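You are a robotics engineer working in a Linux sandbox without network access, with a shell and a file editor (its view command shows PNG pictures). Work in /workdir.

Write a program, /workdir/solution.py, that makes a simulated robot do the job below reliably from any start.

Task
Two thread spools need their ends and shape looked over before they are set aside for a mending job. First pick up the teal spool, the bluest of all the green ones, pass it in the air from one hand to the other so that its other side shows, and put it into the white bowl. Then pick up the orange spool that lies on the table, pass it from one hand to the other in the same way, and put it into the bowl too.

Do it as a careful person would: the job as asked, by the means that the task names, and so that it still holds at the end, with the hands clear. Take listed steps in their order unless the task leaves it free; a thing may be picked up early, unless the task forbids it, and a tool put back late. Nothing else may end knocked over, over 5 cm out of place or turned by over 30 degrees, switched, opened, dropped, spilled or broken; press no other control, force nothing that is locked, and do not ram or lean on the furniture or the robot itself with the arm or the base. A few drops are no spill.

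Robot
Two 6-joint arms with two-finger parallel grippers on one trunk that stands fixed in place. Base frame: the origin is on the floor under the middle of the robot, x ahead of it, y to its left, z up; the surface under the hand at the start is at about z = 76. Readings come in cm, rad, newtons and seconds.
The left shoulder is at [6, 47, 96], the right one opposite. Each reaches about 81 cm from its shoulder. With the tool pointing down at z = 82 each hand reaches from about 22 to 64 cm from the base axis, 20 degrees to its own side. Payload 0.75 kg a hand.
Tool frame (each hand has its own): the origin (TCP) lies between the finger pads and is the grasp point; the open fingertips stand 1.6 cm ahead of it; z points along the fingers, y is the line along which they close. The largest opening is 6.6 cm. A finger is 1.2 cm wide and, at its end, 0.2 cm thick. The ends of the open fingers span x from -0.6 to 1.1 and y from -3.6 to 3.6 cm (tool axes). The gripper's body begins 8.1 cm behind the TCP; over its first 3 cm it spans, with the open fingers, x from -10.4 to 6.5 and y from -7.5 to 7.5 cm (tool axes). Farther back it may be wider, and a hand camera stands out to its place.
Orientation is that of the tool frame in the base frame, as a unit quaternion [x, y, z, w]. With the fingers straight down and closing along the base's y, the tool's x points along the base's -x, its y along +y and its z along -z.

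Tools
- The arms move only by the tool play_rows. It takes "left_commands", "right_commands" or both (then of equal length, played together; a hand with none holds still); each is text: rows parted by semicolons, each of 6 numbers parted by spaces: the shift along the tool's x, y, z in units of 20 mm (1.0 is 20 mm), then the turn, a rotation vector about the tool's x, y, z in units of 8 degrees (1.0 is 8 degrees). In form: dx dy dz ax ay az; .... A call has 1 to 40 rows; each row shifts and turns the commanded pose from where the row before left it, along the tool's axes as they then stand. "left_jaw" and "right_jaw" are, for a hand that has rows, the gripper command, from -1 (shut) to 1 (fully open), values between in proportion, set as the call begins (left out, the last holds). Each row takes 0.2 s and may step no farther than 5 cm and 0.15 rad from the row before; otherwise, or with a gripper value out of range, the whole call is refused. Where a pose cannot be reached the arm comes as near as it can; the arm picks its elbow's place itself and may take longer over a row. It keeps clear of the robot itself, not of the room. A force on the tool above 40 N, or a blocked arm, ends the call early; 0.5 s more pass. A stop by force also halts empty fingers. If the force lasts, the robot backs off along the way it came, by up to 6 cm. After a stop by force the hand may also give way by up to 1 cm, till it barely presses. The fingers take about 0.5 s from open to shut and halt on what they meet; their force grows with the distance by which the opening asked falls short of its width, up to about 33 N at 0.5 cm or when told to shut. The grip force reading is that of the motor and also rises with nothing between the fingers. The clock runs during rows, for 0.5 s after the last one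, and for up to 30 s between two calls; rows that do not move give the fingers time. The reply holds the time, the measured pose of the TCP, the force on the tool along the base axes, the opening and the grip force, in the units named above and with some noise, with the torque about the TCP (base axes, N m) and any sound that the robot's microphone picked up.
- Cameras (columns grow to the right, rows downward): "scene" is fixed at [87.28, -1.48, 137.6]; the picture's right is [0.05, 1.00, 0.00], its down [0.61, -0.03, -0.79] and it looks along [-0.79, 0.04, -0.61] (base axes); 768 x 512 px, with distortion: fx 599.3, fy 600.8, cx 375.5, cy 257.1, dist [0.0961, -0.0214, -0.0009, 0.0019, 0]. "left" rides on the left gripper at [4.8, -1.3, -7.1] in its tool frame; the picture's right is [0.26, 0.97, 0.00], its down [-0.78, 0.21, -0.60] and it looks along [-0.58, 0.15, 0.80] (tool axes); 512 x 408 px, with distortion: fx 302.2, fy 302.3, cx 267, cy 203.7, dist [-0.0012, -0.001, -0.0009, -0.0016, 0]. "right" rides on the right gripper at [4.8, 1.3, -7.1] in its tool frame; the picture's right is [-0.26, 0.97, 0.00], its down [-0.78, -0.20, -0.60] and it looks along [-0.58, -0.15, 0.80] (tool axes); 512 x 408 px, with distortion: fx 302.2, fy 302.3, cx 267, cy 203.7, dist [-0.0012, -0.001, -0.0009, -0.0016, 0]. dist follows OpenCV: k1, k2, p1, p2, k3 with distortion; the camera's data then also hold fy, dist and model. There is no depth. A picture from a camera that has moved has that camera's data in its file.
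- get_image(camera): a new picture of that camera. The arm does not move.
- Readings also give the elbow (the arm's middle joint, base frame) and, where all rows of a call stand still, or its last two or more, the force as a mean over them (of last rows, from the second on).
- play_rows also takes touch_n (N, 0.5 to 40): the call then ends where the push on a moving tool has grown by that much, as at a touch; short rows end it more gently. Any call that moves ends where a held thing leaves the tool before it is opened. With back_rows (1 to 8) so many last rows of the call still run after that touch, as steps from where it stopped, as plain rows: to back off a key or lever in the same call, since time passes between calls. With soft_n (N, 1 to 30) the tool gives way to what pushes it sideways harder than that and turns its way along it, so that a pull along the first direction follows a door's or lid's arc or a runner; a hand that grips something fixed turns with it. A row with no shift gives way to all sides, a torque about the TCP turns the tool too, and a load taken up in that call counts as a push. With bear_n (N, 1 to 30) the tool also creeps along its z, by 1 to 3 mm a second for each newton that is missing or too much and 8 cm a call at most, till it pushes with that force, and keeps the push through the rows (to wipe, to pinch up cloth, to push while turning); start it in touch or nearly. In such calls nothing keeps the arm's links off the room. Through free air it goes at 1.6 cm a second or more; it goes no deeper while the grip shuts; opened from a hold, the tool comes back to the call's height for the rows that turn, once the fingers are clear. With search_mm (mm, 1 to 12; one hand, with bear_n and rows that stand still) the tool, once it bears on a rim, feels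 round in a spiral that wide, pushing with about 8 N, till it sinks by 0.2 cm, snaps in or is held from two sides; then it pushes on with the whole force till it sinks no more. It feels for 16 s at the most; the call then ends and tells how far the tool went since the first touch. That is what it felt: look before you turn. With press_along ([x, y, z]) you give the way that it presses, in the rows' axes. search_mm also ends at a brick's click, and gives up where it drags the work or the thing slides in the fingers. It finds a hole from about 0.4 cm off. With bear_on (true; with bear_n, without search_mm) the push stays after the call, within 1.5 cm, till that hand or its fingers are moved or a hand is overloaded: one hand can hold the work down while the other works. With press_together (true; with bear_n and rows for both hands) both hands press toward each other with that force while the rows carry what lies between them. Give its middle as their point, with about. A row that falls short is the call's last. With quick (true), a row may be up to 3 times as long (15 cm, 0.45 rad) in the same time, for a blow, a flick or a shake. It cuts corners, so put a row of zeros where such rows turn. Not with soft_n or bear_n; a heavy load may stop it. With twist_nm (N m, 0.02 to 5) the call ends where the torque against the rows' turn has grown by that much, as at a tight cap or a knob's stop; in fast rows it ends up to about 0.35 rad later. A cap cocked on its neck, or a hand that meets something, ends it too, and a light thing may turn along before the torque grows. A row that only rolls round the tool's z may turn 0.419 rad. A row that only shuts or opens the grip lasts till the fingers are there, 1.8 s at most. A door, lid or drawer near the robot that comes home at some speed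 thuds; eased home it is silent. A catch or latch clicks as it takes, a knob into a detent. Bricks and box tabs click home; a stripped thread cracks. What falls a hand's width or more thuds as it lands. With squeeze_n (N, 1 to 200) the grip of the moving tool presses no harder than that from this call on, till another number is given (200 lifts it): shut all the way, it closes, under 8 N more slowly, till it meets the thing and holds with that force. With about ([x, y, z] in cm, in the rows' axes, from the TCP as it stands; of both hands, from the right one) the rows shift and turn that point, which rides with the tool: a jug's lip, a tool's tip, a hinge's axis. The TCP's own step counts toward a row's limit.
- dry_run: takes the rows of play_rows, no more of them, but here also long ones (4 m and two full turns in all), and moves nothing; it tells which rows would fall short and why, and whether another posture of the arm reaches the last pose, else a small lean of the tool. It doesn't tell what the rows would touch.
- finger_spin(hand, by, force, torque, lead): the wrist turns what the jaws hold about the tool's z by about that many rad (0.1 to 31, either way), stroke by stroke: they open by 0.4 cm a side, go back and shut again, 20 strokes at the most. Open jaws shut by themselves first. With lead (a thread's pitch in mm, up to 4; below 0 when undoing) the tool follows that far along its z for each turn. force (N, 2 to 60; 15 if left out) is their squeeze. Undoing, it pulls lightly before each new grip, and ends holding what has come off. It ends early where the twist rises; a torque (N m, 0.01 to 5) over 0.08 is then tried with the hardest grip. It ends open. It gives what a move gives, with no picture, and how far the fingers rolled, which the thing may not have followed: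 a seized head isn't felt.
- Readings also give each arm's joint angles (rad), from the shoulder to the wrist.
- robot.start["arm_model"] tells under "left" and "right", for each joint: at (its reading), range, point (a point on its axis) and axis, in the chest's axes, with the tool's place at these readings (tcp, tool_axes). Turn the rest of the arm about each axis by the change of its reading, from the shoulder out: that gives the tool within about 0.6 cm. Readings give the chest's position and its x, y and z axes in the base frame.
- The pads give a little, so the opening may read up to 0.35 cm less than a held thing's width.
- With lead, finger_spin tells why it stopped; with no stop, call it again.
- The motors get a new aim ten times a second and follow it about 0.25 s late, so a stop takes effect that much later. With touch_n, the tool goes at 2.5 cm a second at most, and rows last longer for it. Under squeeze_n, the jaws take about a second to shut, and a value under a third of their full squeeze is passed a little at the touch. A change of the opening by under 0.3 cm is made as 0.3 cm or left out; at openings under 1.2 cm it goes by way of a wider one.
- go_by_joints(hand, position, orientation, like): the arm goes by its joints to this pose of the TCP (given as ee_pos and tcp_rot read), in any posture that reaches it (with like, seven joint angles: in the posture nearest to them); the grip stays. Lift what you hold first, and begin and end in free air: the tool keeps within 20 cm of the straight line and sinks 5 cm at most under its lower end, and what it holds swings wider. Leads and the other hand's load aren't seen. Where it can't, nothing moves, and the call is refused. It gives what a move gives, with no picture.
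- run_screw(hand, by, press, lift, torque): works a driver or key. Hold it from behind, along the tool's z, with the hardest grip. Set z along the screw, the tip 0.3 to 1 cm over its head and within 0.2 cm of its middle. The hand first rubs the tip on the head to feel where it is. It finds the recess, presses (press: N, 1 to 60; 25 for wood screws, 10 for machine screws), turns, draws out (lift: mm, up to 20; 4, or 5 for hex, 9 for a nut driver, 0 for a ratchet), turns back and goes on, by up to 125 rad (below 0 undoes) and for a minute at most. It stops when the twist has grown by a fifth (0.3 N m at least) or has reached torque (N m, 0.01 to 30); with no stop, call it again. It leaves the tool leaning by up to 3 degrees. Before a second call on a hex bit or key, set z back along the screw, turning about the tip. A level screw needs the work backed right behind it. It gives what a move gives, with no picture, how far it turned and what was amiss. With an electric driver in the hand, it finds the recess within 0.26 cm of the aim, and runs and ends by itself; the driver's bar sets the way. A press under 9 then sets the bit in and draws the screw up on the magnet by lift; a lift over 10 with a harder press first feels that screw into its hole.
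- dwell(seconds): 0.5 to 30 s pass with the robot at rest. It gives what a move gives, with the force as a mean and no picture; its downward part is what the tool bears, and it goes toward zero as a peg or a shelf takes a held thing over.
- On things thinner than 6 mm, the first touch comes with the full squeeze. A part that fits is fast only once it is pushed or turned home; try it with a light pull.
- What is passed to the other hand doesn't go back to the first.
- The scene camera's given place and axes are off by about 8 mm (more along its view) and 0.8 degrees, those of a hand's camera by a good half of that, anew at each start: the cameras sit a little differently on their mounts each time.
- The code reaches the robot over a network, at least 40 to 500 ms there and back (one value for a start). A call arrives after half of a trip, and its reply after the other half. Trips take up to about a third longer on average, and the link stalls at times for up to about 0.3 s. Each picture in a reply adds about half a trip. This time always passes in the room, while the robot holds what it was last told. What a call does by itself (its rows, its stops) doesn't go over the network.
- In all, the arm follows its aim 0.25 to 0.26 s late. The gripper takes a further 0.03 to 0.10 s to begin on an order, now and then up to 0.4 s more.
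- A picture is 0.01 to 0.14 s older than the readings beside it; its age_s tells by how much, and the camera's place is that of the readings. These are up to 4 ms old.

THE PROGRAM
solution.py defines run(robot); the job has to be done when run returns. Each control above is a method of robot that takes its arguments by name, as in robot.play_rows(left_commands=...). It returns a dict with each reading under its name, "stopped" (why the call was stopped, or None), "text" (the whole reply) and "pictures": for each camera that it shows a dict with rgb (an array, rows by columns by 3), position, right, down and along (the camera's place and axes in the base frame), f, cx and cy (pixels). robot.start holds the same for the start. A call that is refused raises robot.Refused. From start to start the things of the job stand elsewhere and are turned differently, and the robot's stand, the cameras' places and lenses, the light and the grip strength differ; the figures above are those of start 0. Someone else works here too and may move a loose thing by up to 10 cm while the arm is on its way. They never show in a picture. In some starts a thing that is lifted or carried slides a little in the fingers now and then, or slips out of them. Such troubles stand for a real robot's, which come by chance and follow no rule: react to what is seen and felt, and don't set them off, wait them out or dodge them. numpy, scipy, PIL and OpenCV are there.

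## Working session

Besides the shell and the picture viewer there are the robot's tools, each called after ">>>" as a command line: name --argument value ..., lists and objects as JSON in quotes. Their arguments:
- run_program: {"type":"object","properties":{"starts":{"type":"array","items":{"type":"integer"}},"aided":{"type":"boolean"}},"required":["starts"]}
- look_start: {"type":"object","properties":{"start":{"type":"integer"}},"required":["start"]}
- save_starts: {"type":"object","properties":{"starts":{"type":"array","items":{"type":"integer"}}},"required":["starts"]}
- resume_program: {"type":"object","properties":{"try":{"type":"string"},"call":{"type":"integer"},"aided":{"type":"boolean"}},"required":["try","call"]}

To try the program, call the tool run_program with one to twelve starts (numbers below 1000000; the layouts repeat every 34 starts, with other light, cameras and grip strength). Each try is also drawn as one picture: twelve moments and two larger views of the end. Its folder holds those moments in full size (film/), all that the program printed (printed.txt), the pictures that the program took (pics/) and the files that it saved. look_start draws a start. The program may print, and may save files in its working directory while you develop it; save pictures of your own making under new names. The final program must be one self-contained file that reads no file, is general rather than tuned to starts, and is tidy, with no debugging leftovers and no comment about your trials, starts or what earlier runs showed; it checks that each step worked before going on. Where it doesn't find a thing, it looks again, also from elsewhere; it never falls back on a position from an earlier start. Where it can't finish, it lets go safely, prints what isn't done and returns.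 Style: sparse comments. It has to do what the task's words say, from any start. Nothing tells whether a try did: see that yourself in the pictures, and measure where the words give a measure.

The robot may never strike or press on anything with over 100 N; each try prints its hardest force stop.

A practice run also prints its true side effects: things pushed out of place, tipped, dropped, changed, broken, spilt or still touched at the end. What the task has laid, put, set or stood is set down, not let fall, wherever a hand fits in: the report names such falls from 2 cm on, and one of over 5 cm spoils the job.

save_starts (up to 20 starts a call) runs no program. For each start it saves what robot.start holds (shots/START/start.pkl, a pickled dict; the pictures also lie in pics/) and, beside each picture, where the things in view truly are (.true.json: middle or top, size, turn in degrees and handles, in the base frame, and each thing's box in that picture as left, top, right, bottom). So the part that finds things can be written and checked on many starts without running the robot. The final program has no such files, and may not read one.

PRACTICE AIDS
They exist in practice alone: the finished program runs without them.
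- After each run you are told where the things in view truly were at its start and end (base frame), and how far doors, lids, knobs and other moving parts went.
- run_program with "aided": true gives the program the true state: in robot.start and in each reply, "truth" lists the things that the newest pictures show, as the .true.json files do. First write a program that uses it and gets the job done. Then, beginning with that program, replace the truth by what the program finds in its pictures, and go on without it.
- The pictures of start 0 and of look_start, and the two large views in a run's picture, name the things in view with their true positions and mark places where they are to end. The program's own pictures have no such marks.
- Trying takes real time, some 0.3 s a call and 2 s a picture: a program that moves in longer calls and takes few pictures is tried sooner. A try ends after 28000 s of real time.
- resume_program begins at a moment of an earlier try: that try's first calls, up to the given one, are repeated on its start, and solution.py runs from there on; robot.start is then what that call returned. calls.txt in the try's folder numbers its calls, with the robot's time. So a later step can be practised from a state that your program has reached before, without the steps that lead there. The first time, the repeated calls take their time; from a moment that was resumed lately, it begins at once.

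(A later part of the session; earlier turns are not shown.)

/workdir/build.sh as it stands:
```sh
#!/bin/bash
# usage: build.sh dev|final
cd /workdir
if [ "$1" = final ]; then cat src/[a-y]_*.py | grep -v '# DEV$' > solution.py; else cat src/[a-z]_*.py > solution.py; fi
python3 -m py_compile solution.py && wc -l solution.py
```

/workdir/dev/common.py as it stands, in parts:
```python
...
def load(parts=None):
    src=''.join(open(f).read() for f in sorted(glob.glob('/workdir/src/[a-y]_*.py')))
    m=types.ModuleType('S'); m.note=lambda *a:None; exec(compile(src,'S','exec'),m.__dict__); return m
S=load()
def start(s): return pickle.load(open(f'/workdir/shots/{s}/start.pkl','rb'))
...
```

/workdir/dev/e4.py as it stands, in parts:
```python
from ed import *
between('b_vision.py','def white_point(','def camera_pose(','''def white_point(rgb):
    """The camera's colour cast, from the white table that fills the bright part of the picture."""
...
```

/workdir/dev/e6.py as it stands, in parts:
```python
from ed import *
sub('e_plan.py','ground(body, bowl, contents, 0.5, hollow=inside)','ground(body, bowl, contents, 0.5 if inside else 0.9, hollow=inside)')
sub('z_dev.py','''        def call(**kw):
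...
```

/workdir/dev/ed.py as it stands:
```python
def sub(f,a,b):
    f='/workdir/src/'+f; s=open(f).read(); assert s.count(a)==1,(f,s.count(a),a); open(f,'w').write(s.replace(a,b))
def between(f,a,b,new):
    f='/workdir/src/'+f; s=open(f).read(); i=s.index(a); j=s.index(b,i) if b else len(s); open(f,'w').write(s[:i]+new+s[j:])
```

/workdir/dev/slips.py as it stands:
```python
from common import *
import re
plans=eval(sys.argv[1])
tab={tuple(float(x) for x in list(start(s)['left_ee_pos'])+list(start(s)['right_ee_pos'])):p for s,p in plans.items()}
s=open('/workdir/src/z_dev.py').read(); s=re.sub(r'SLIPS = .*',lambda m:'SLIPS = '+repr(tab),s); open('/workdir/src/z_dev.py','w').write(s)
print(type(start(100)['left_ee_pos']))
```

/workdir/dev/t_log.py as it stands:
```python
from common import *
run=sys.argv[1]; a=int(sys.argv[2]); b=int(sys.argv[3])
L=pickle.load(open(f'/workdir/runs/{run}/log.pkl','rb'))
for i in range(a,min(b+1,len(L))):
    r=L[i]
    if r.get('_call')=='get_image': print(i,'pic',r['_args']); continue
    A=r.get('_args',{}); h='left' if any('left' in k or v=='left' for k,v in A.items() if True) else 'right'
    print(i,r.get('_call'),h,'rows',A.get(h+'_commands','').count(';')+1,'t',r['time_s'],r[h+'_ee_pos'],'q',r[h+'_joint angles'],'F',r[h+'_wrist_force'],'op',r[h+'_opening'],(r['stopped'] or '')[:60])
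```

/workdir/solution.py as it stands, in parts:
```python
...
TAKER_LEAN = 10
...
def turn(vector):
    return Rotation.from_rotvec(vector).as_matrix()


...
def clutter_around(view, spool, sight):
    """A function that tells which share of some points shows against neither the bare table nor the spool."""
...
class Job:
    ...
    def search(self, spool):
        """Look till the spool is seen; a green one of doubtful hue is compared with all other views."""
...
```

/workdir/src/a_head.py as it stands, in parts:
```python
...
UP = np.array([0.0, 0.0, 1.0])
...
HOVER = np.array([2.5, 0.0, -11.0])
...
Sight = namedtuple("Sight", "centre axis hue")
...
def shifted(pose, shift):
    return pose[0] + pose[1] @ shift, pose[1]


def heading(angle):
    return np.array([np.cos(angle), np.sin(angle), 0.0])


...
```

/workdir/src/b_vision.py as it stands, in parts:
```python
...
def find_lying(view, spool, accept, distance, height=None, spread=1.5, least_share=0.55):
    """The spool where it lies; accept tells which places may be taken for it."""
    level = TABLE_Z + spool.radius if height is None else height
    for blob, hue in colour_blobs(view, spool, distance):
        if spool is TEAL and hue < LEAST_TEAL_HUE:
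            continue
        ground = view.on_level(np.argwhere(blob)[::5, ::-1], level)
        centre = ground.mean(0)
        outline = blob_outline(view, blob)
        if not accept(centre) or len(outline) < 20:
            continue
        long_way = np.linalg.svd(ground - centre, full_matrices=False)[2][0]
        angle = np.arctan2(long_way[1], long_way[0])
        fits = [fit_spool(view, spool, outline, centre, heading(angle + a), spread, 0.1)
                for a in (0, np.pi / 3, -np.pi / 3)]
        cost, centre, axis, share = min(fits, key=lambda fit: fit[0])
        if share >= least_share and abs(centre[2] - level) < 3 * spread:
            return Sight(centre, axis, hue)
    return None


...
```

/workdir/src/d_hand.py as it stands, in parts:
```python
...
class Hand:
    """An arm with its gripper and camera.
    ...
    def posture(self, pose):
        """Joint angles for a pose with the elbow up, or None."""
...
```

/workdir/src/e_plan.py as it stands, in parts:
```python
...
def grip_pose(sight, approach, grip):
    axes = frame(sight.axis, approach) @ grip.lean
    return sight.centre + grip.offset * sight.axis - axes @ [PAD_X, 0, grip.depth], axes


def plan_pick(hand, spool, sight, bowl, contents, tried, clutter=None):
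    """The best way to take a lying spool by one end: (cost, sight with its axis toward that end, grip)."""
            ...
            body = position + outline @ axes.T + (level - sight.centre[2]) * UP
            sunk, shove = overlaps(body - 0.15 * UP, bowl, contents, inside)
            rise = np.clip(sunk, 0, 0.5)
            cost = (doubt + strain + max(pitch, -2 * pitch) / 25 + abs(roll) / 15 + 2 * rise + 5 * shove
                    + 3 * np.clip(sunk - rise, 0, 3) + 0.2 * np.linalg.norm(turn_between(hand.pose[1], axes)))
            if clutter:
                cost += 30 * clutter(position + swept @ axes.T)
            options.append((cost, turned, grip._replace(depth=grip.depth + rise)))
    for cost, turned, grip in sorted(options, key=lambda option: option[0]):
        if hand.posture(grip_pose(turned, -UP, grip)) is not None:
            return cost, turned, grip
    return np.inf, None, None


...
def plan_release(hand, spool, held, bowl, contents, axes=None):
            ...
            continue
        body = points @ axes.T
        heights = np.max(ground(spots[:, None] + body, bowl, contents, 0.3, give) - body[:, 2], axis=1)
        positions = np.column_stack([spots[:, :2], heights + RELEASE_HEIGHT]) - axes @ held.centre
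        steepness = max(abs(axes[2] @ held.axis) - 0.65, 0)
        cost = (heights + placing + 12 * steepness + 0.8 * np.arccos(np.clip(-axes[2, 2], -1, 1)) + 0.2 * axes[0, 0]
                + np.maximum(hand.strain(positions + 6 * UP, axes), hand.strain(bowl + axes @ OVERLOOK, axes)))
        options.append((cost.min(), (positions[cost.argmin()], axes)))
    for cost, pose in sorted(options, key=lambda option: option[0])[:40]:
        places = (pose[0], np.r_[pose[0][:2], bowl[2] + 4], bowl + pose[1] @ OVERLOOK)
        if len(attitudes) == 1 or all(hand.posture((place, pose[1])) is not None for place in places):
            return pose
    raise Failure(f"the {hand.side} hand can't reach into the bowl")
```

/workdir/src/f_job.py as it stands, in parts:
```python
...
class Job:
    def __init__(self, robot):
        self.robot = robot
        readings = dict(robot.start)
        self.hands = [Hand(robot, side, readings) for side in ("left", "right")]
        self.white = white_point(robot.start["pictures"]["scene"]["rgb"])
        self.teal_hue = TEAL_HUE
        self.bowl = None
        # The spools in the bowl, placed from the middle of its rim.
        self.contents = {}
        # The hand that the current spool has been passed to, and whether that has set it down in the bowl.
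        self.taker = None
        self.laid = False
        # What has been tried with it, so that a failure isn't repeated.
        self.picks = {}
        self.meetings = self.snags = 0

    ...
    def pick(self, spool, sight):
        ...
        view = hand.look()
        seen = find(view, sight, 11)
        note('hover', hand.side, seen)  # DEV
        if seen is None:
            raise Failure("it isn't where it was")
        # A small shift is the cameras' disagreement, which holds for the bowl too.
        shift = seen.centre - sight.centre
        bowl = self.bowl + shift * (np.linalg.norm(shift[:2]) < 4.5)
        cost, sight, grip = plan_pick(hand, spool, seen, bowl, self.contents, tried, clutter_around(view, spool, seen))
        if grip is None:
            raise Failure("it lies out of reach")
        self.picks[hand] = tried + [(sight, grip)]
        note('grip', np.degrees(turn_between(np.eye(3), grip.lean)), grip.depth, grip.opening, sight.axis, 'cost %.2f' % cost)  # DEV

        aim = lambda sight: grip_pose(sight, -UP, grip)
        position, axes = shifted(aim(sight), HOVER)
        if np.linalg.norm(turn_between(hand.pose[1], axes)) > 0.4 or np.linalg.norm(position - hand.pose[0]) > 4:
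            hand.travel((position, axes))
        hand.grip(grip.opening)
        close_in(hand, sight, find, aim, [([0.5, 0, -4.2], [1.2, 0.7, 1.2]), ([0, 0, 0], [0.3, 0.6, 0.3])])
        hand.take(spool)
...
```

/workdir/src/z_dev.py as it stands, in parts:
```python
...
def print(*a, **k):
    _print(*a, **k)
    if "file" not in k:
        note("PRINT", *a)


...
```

```bash
cd /workdir; for s in 122 123 124 126; do echo == $s; grep -v truth runs/020_start$s/notes.txt | cut -c1-150 | grep -E "PRINT|STOP|hover|grip|plans \[\(" | head -9;  grep truth runs/020_start$s/notes.txt | cut -c1-200 | awk '{k=$0; sub(/^.*truth [a-z]+ /,"",k); if (k!=p) print; p=k}' | head -4 | cut -c1-140; done; cd dev; python3 t_log.py 020_start122 17 30 | cut -c1-150
```

```text
== 122
[17 t=36] plans [('right', 6.54)]
[18 t=39] PRINT teal spool: the right hand can't reach there
[20 t=39] plans [('right', 8.56)]
[23 t=45] hover right Sight(centre=array([ 49.49, -13.21,  77.7 ]), axis=array([0.84, 0.54, 0.  ]), hue=156.07888793945312)
[23 t=45] grip [-20.   0.   0.] 0.6499999999999999 4.3 [-0.84 -0.54 -0.  ] cost 7.20
[68 t=147] plans [('left', 4.39), ('right', 3.09)]
[72 t=162] hover right Sight(centre=array([49.34,  0.88, 77.36]), axis=array([ 0.85,  0.52, -0.06]), hue=25.275955200195312)
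[72 t=162] grip [ -4.95 -19.99  -0.87] 0.584366299386873 5.26 [-0.85 -0.52  0.06] cost 3.18
[1 t=0]    truth scene [('thread', [49.6, -13.4, 77.8]), ('dampin', [34.3, -0.5, 78.6]), ('thread', [49.5, 0.5, 77.4])]
[16 t=36]    truth scene [('thread', [49.6, -13.4, 77.8]), ('dampin', [41.3, -7.6, 78.6]), ('thread', [49.5, 0.5, 77.4])]
[31 t=58]    truth right [('thread', [49.4, -13.5, 86.0]), ('dampin', [41.3, -7.6, 78.6]), ('thread', [49.5, 0.5, 77.4])]
[33 t=63]    truth right [('thread', [47.2, 0.1, 93.0]), ('dampin', [41.3, -7.6, 78.6]), ('thread', [49.5, 0.5, 77.4])]
== 123
[2 t=0] plans [('right', 0.94)]
[6 t=8] hover right Sight(centre=array([ 44.8 , -13.42,  77.76]), axis=array([ 0.87,  0.49, -0.02]), hue=157.78567504882812)
[6 t=8] grip [0. 0. 0.] 0.1499999999999999 5.9 [-0.87 -0.49  0.02] cost 0.84
[9 t=12] PRINT teal spool: it isn't where it was
[14 t=18] plans [('right', 0.84)]
[17 t=22] hover right Sight(centre=array([ 36.79, -16.36,  77.81]), axis=array([1.  , 0.01, 0.01]), hue=157.6715087890625)
[17 t=22] grip [0. 0. 0.] 0.1499999999999999 5.9 [-1.   -0.01 -0.01] cost 0.83
[24 t=34] PRINT teal spool: emulated
[25 t=34] PRINT teal spool: emulated
[1 t=0]    truth scene [('thread', [44.6, -13.4, 77.8]), ('dampin', [31.7, 1.2, 78.6]), ('thread', [44.5, 0.5, 77.4])]
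[9 t=12]    truth right [('thread', [36.6, -16.5, 77.8]), ('dampin', [31.7, 1.2, 78.6]), ('thread', [44.5, 0.5, 77.4])]
[25 t=34]    truth scene [('thread', [36.4, -16.7, 86.4]), ('dampin', [31.7, 1.2, 78.6]), ('thread', [44.5, 0.5, 77.4])]
[26 t=34]    truth scene [('thread', [36.5, -16.7, 86.4]), ('dampin', [31.7, 1.2, 78.6]), ('thread', [44.5, 0.5, 77.4])]
== 124
[2 t=0] plans [('right', 0.95)]
[6 t=8] hover right Sight(centre=array([44.16, -8.4 , 77.96]), axis=array([ 0.92,  0.4 , -0.01]), hue=157.62835693359375)
[6 t=8] grip [0. 0. 0.] 0.1499999999999999 5.9 [-0.92 -0.4   0.01] cost 0.87
[9 t=13] PRINT teal spool: it isn't where it was
[14 t=22] plans [('left', 6.21), ('right', 0.9)]
[17 t=27] hover right Sight(centre=array([ 36.01, -11.65,  77.87]), axis=array([ 0.98,  0.21, -0.02]), hue=157.14877319335938)
[17 t=27] grip [0. 0. 0.] 0.1499999999999999 5.9 [-0.98 -0.21  0.02] cost 0.85
[61 t=110] plans [('left', 1.62), ('right', 3.8)]
[64 t=116] hover left Sight(centre=array([44.74,  5.97, 77.01]), axis=array([ 0.89,  0.46, -0.03]), hue=25.690048217773438)
[1 t=0]    truth scene [('thread', [44.6, -8.4, 77.8]), ('dampin', [32.5, 3.0, 78.6]), ('thread', [44.5, 5.5, 77.4])]
[9 t=13]    truth right [('thread', [36.5, -11.5, 77.8]), ('dampin', [32.5, 3.0, 78.6]), ('thread', [44.5, 5.5, 77.4])]
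[25 t=40]    truth right [('thread', [36.6, -11.6, 86.5]), ('dampin', [32.5, 3.0, 78.6]), ('thread', [44.5, 5.5, 77.4])]
[27 t=45]    truth right [('thread', [41.1, 0.5, 92.0]), ('dampin', [32.5, 3.0, 78.6]), ('thread', [44.5, 5.5, 77.4])]
== 126
[2 t=0] plans [('right', 1.53)]
[6 t=7] hover right Sight(centre=array([49.47, -8.49, 77.8 ]), axis=array([ 0.88,  0.48, -0.03]), hue=157.43392944335938)
[6 t=7] grip [  0. -10.   0.] 0.1499999999999999 5.9 [-0.88 -0.48  0.03] cost 1.33
[9 t=12] PRINT teal spool: it isn't where it was
[12 t=14] plans [('left', 3.28), ('right', 3.69)]
[16 t=23] hover left Sight(centre=array([45.96, -2.46, 77.19]), axis=array([ 0.44, -0.9 , -0.02]), hue=154.06149291992188)
[16 t=23] grip [  0. -15.   0.] 0.1499999999999999 5.9 [-0.44  0.9   0.02] cost 2.72
[38 t=67] PRINT teal spool: emulated
[39 t=67] PRINT teal spool: emulated
[1 t=0]    truth scene [('thread', [49.6, -8.4, 77.8]), ('dampin', [36.6, 5.5, 78.6]), ('thread', [49.5, 5.5, 77.4])]
[9 t=12]    truth right [('thread', [45.7, -2.1, 77.8]), ('dampin', [36.6, 5.5, 78.6]), ('thread', [49.5, 5.5, 77.4])]
[24 t=39]    truth left [('thread', [45.8, -2.2, 86.0]), ('dampin', [36.6, 5.5, 78.6]), ('thread', [49.5, 5.5, 77.4])]
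[26 t=45]    truth left [('thread', [48.1, 1.0, 94.2]), ('dampin', [36.6, 5.5, 78.6]), ('thread', [49.5, 5.5, 77.4])]
17 pic {'camera': 'scene'}
18 play_rows right rows 1 t 38.7 [30.74, -35.98, 98.52] q [0.408, -0.267, 0.0, 2.108, 0.014, 1.285, 0.414] F [9.9, 5.9, 0.4] op 6.56 
19 pic {'camera': 'scene'}
20 pic {'camera': 'scene'}
21 play_rows right rows 1 t 41.8 [30.71, -36.01, 98.51] q [0.408, -0.267, 0.0, 2.11, 0.014, 1.285, 0.414] F [8.2, 5.2, -0.2] op 6.56 
22 play_rows right rows 11 t 44.9 [47.15, -19.22, 87.93] q [0.457, 0.609, 0.0, 1.319, 0.361, 1.285, -0.185] F [-15.3, -8.5, -0.3] op 6.56 
23 pic {'camera': 'right'}
24 play_rows right rows 1 t 47.2 [47.2, -19.11, 87.91] q [0.457, 0.613, 0.0, 1.314, 0.363, 1.285, -0.185] F [-5.4, -3.0, 2.6] op 4.28 
25 play_rows right rows 10 t 50.2 [49.07, -15.42, 81.9] q [0.506, 0.808, 0.0, 1.162, 0.367, 1.218, -0.194] F [-16.5, -11.1, 3.3] op 4.28 
26 pic {'camera': 'right'}
27 play_rows right rows 7 t 53.3 [48.79, -14.1, 78.34] q [0.529, 0.878, 0.0, 1.157, 0.386, 1.143, -0.202] F [-15.1, -9.6, 3.5] op 4.28 
28 pic {'camera': 'right'}
29 play_rows right rows 1 t 55.4 [48.8, -14.03, 78.3] q [0.529, 0.88, 0.0, 1.155, 0.386, 1.143, -0.202] F [-16.0, -10.6, 4.2] op 3.4 
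30 play_rows right rows 9 t 58.2 [48.61, -14.17, 86.54] q [0.529, 0.759, 0.0, 1.094, 0.36, 1.326, -0.126] F [-1.2, -0.4, -9.2] op 3.4 
```

```bash
cd /workdir/dev; python3 - <<'EOF'
from ed import *
sub('e_plan.py','''        if hand.posture(grip_pose(turned, -UP, grip)) is not None:
''','''        if all(hand.posture(shifted(grip_pose(turned, -UP, grip), shift)) is not None for shift in (0 * UP, HOVER)):
''')
EOF
cat > t_moves.py <<'EOF'
from common import *
import re
for f in sorted(glob.glob('/workdir/runs/0*/log.pkl')):
    run=f.split('/')[-2]
    try: L=pickle.load(open(f,'rb'))
    except Exception: continue
    prev={}
    for i,r in enumerate(L):
        for t in r.get('truth',[]):
            if t['name'] not in('thread spool','damping bowl'): continue
            k='bowl' if 'bowl' in t['name'] else ('teal' if max(t['size'][:2])>5.75 or min(t['size'])>3.2 else 'orange'); c=np.array(t['centre'])
            if k in prev and c[2]<78.7 and prev[k][0][2]<78.7 and np.linalg.norm(c-prev[k][0])>3 and (k=='bowl' or max(c[2],prev[k][0][2])<78.0) and not run.startswith(('018','019','020_start118','020_start122','020_start130')):
                print(run,i,k,prev[k][0][:2],'->',c[:2],'d %.1f'%np.linalg.norm(c-prev[k][0]),prev[k][1],'->',t.get('turn_deg',t.get('turned',t.get('turn'))))
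            prev[k]=(c,t.get('turn_deg',t.get('turned',t.get('turn'))))
EOF
python3 t_moves.py
cat > t_reach.py <<'EOF'
from common import *
from multiprocessing import Pool
class R:
    def __init__(s,d): s.start=d
d=start(0); H=[S.Hand(R(d),c,dict(d)) for c in ('left','right')]
def f(a):
    x,y=a; out=''
    sp=S.TEAL if y<-1 else S.ORANGE
    for yaw in range(0,180,30):
        c=min(S.plan_pick(h,sp,S.Sight(np.array([x,y,76+sp.radius]),S.heading(np.radians(yaw)),0),np.array([30,0,81.]),{},[])[0] for h in H)
        out+='X' if c==np.inf else str(min(9,int(c)))
    return out
ys=(-20,-12,-6,-2,2,6,12,20)
with Pool(4) as P:
    for x in (47,50,53,56,59): print(x,*P.map(f,[(x,y) for y in ys]))
EOF
python3 t_reach.py
```

```text
006_start0 7 teal [44.6 -8.4] -> [43.8 -0.6] d 7.8 None -> None
007_start1 8 teal [49.6 -8.4] -> [ 52. -14.] d 6.1 None -> None
012_start26 8 teal [49.6 -3.4] -> [40.3 -7. ] d 10.0 None -> None
012_start9 8 teal [44.6 -8.4] -> [ 50.  -17.3] d 10.4 None -> None
013_start20 8 teal [ 49.6 -13.4] -> [ 43.9 -16.9] d 6.7 None -> None
013_start9 53 orange [44.5  5.5] -> [38.5  2.7] d 6.6 None -> None
017_start22 8 teal [44.6 -8.4] -> [49.3 -6.1] d 5.2 None -> None
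017_start28 8 teal [ 49.6 -13.4] -> [ 54.8 -17.6] d 6.7 None -> None
017_start29 8 teal [ 44.6 -13.4] -> [40.4 -5.9] d 8.6 None -> None
017_start30 8 teal [49.6 -8.4] -> [ 42.  -15.8] d 10.6 None -> None
020_start123 8 teal [ 44.6 -13.4] -> [ 36.6 -16.5] d 8.6 None -> None
020_start124 8 teal [44.6 -8.4] -> [ 36.5 -11.5] d 8.7 None -> None
020_start126 8 teal [49.6 -8.4] -> [45.7 -2.1] d 7.4 None -> None
47 001110 001110 111121 111222 122211 112111 001110 001110
50 001110 111111 111222 212222 222221 122211 111111 001110
53 001110 111121 211233 222322 222322 233211 112111 001110
56 111111 111232 222333 322322 322322 233322 123211 111111
59 111221 212353 2223X5 322433 333422 25X322 234321 112211
```

```bash
cd /workdir/dev; python3 slips.py "{}" >/dev/null; cd ..; ./build.sh final; awk 'length>120{print FILENAME":"FNR": "length}' src/[a-y]_*.py | while read l; do f=${l%%:*}; n=$(echo $l | cut -d: -f2); sed -n ${n}p $f | grep -v '# DEV$' | sed "s|^|$l |"; done; python3 -m pyflakes solution.py 2>&1 | head; python3 - <<'EOF'
import re,ast
s=open('/workdir/solution.py').read()
names=set(re.findall(r'\b[A-Z][A-Z_]{2,}\b',s))
for n in sorted(names):
    if len(re.findall(r'\b'+n+r'\b',s))<2 and re.search(r'^'+n+r'\b|, '+n+' =',s,re.M): print('unused const',n)
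t=ast.parse(s)
for fn in ast.walk(t):
    if isinstance(fn,ast.FunctionDef):
        if len(re.findall(r'\b'+fn.name+r'\b',s))<2: print('unused fn',fn.name)
        st={n.id for n in ast.walk(fn) if isinstance(n,ast.Name) and isinstance(n.ctx,ast.Store)}|{a.arg for a in fn.args.args}
        ld={n.id for n in ast.walk(fn) if isinstance(n,ast.Name) and isinstance(n.ctx,ast.Load)}
        u=st-ld-{'_','self'}
        if u: print(fn.name,u)
EOF
```

```text
1118 solution.py
src/e_plan.py:65: 123         doubt = 2 / room + sum(0.7 + 1.5 * (old.axis @ turned.axis > 0) + (grip.opening == opening) for old, grip in tried)
src/e_plan.py:92: 121     setting = turn([0, np.pi / 2 * (slant > 0.95), 0]) @ turn(-giver.outward * (slant + np.radians(TAKER_LEAN)) / 2 * UP)
src/f_job.py:110: 124         """The hand that picks the spool up, with its plan. Once passed, it stays with the taker where that can reach it."""
python3.13: No module named pyflakes
find_lying {'cost'}
unused fn run
pick {'cost'}
```

```bash
cd /workdir/dev; python3 - <<'EOF'
from ed import *
sub('e_plan.py','''        doubt = 2 / room + sum(0.7 + 1.5 * (old.axis @ turned.axis > 0) + (grip.opening == opening) for old, grip in tried)
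''','''        doubt = 2 / room + sum(0.7 + 1.5 * (old.axis @ turned.axis > 0) + (grip.opening == opening)
                               for old, grip in tried)
''')
sub('e_plan.py','''    setting = turn([0, np.pi / 2 * (slant > 0.95), 0]) @ turn(-giver.outward * (slant + np.radians(TAKER_LEAN)) / 2 * UP)
''','''    skew = -giver.outward * (slant + np.radians(TAKER_LEAN)) / 2
    setting = turn([0, np.pi / 2 * (slant > 0.95), 0]) @ turn(skew * UP)
''')
sub('f_job.py','''"""The hand that picks the spool up, with its plan. Once passed, it stays with the taker where that can reach it."""''','''"""The hand that picks the spool up, with its plan; once passed, the taker where that can reach it."""''')
sub('b_vision.py','''        cost, centre, axis, share = min(fits, key=lambda fit: fit[0])
''','''        _, centre, axis, share = min(fits, key=lambda fit: fit[0])
''')
sub('f_job.py','''        cost, sight, grip = plan_pick(hand, spool, seen, bowl, self.contents, tried, clutter_around(view, spool, seen))
''','''        _, sight, grip = plan_pick(hand, spool, seen, bowl, self.contents, tried, clutter_around(view, spool, seen))
''')
sub('f_job.py',", sight.axis, 'cost %.2f' % cost)  # DEV",", sight.axis, 'cost %.2f' % _)  # DEV")
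sub('e_plan.py','''    for cost, turned, grip in sorted(options, key=lambda option: option[0]):''','''    for cost, turned, grip in sorted(options, key=lambda option: option[0]):''')
sub('e_plan.py','''    for cost, pose in sorted(options, key=lambda option: option[0])[:40]:''','''    for _, pose in sorted(options, key=lambda option: option[0])[:40]:''')
sub('f_job.py','''    # What has been tried with it''','''    # What has been tried with it''')
EOF
cd ..; ./build.sh final; grep -n "note(\|DEV\|_state" solution.py; awk 'length>120' solution.py; cp solution.py dev/final_v1.py
```

```text
1120 solution.py
```

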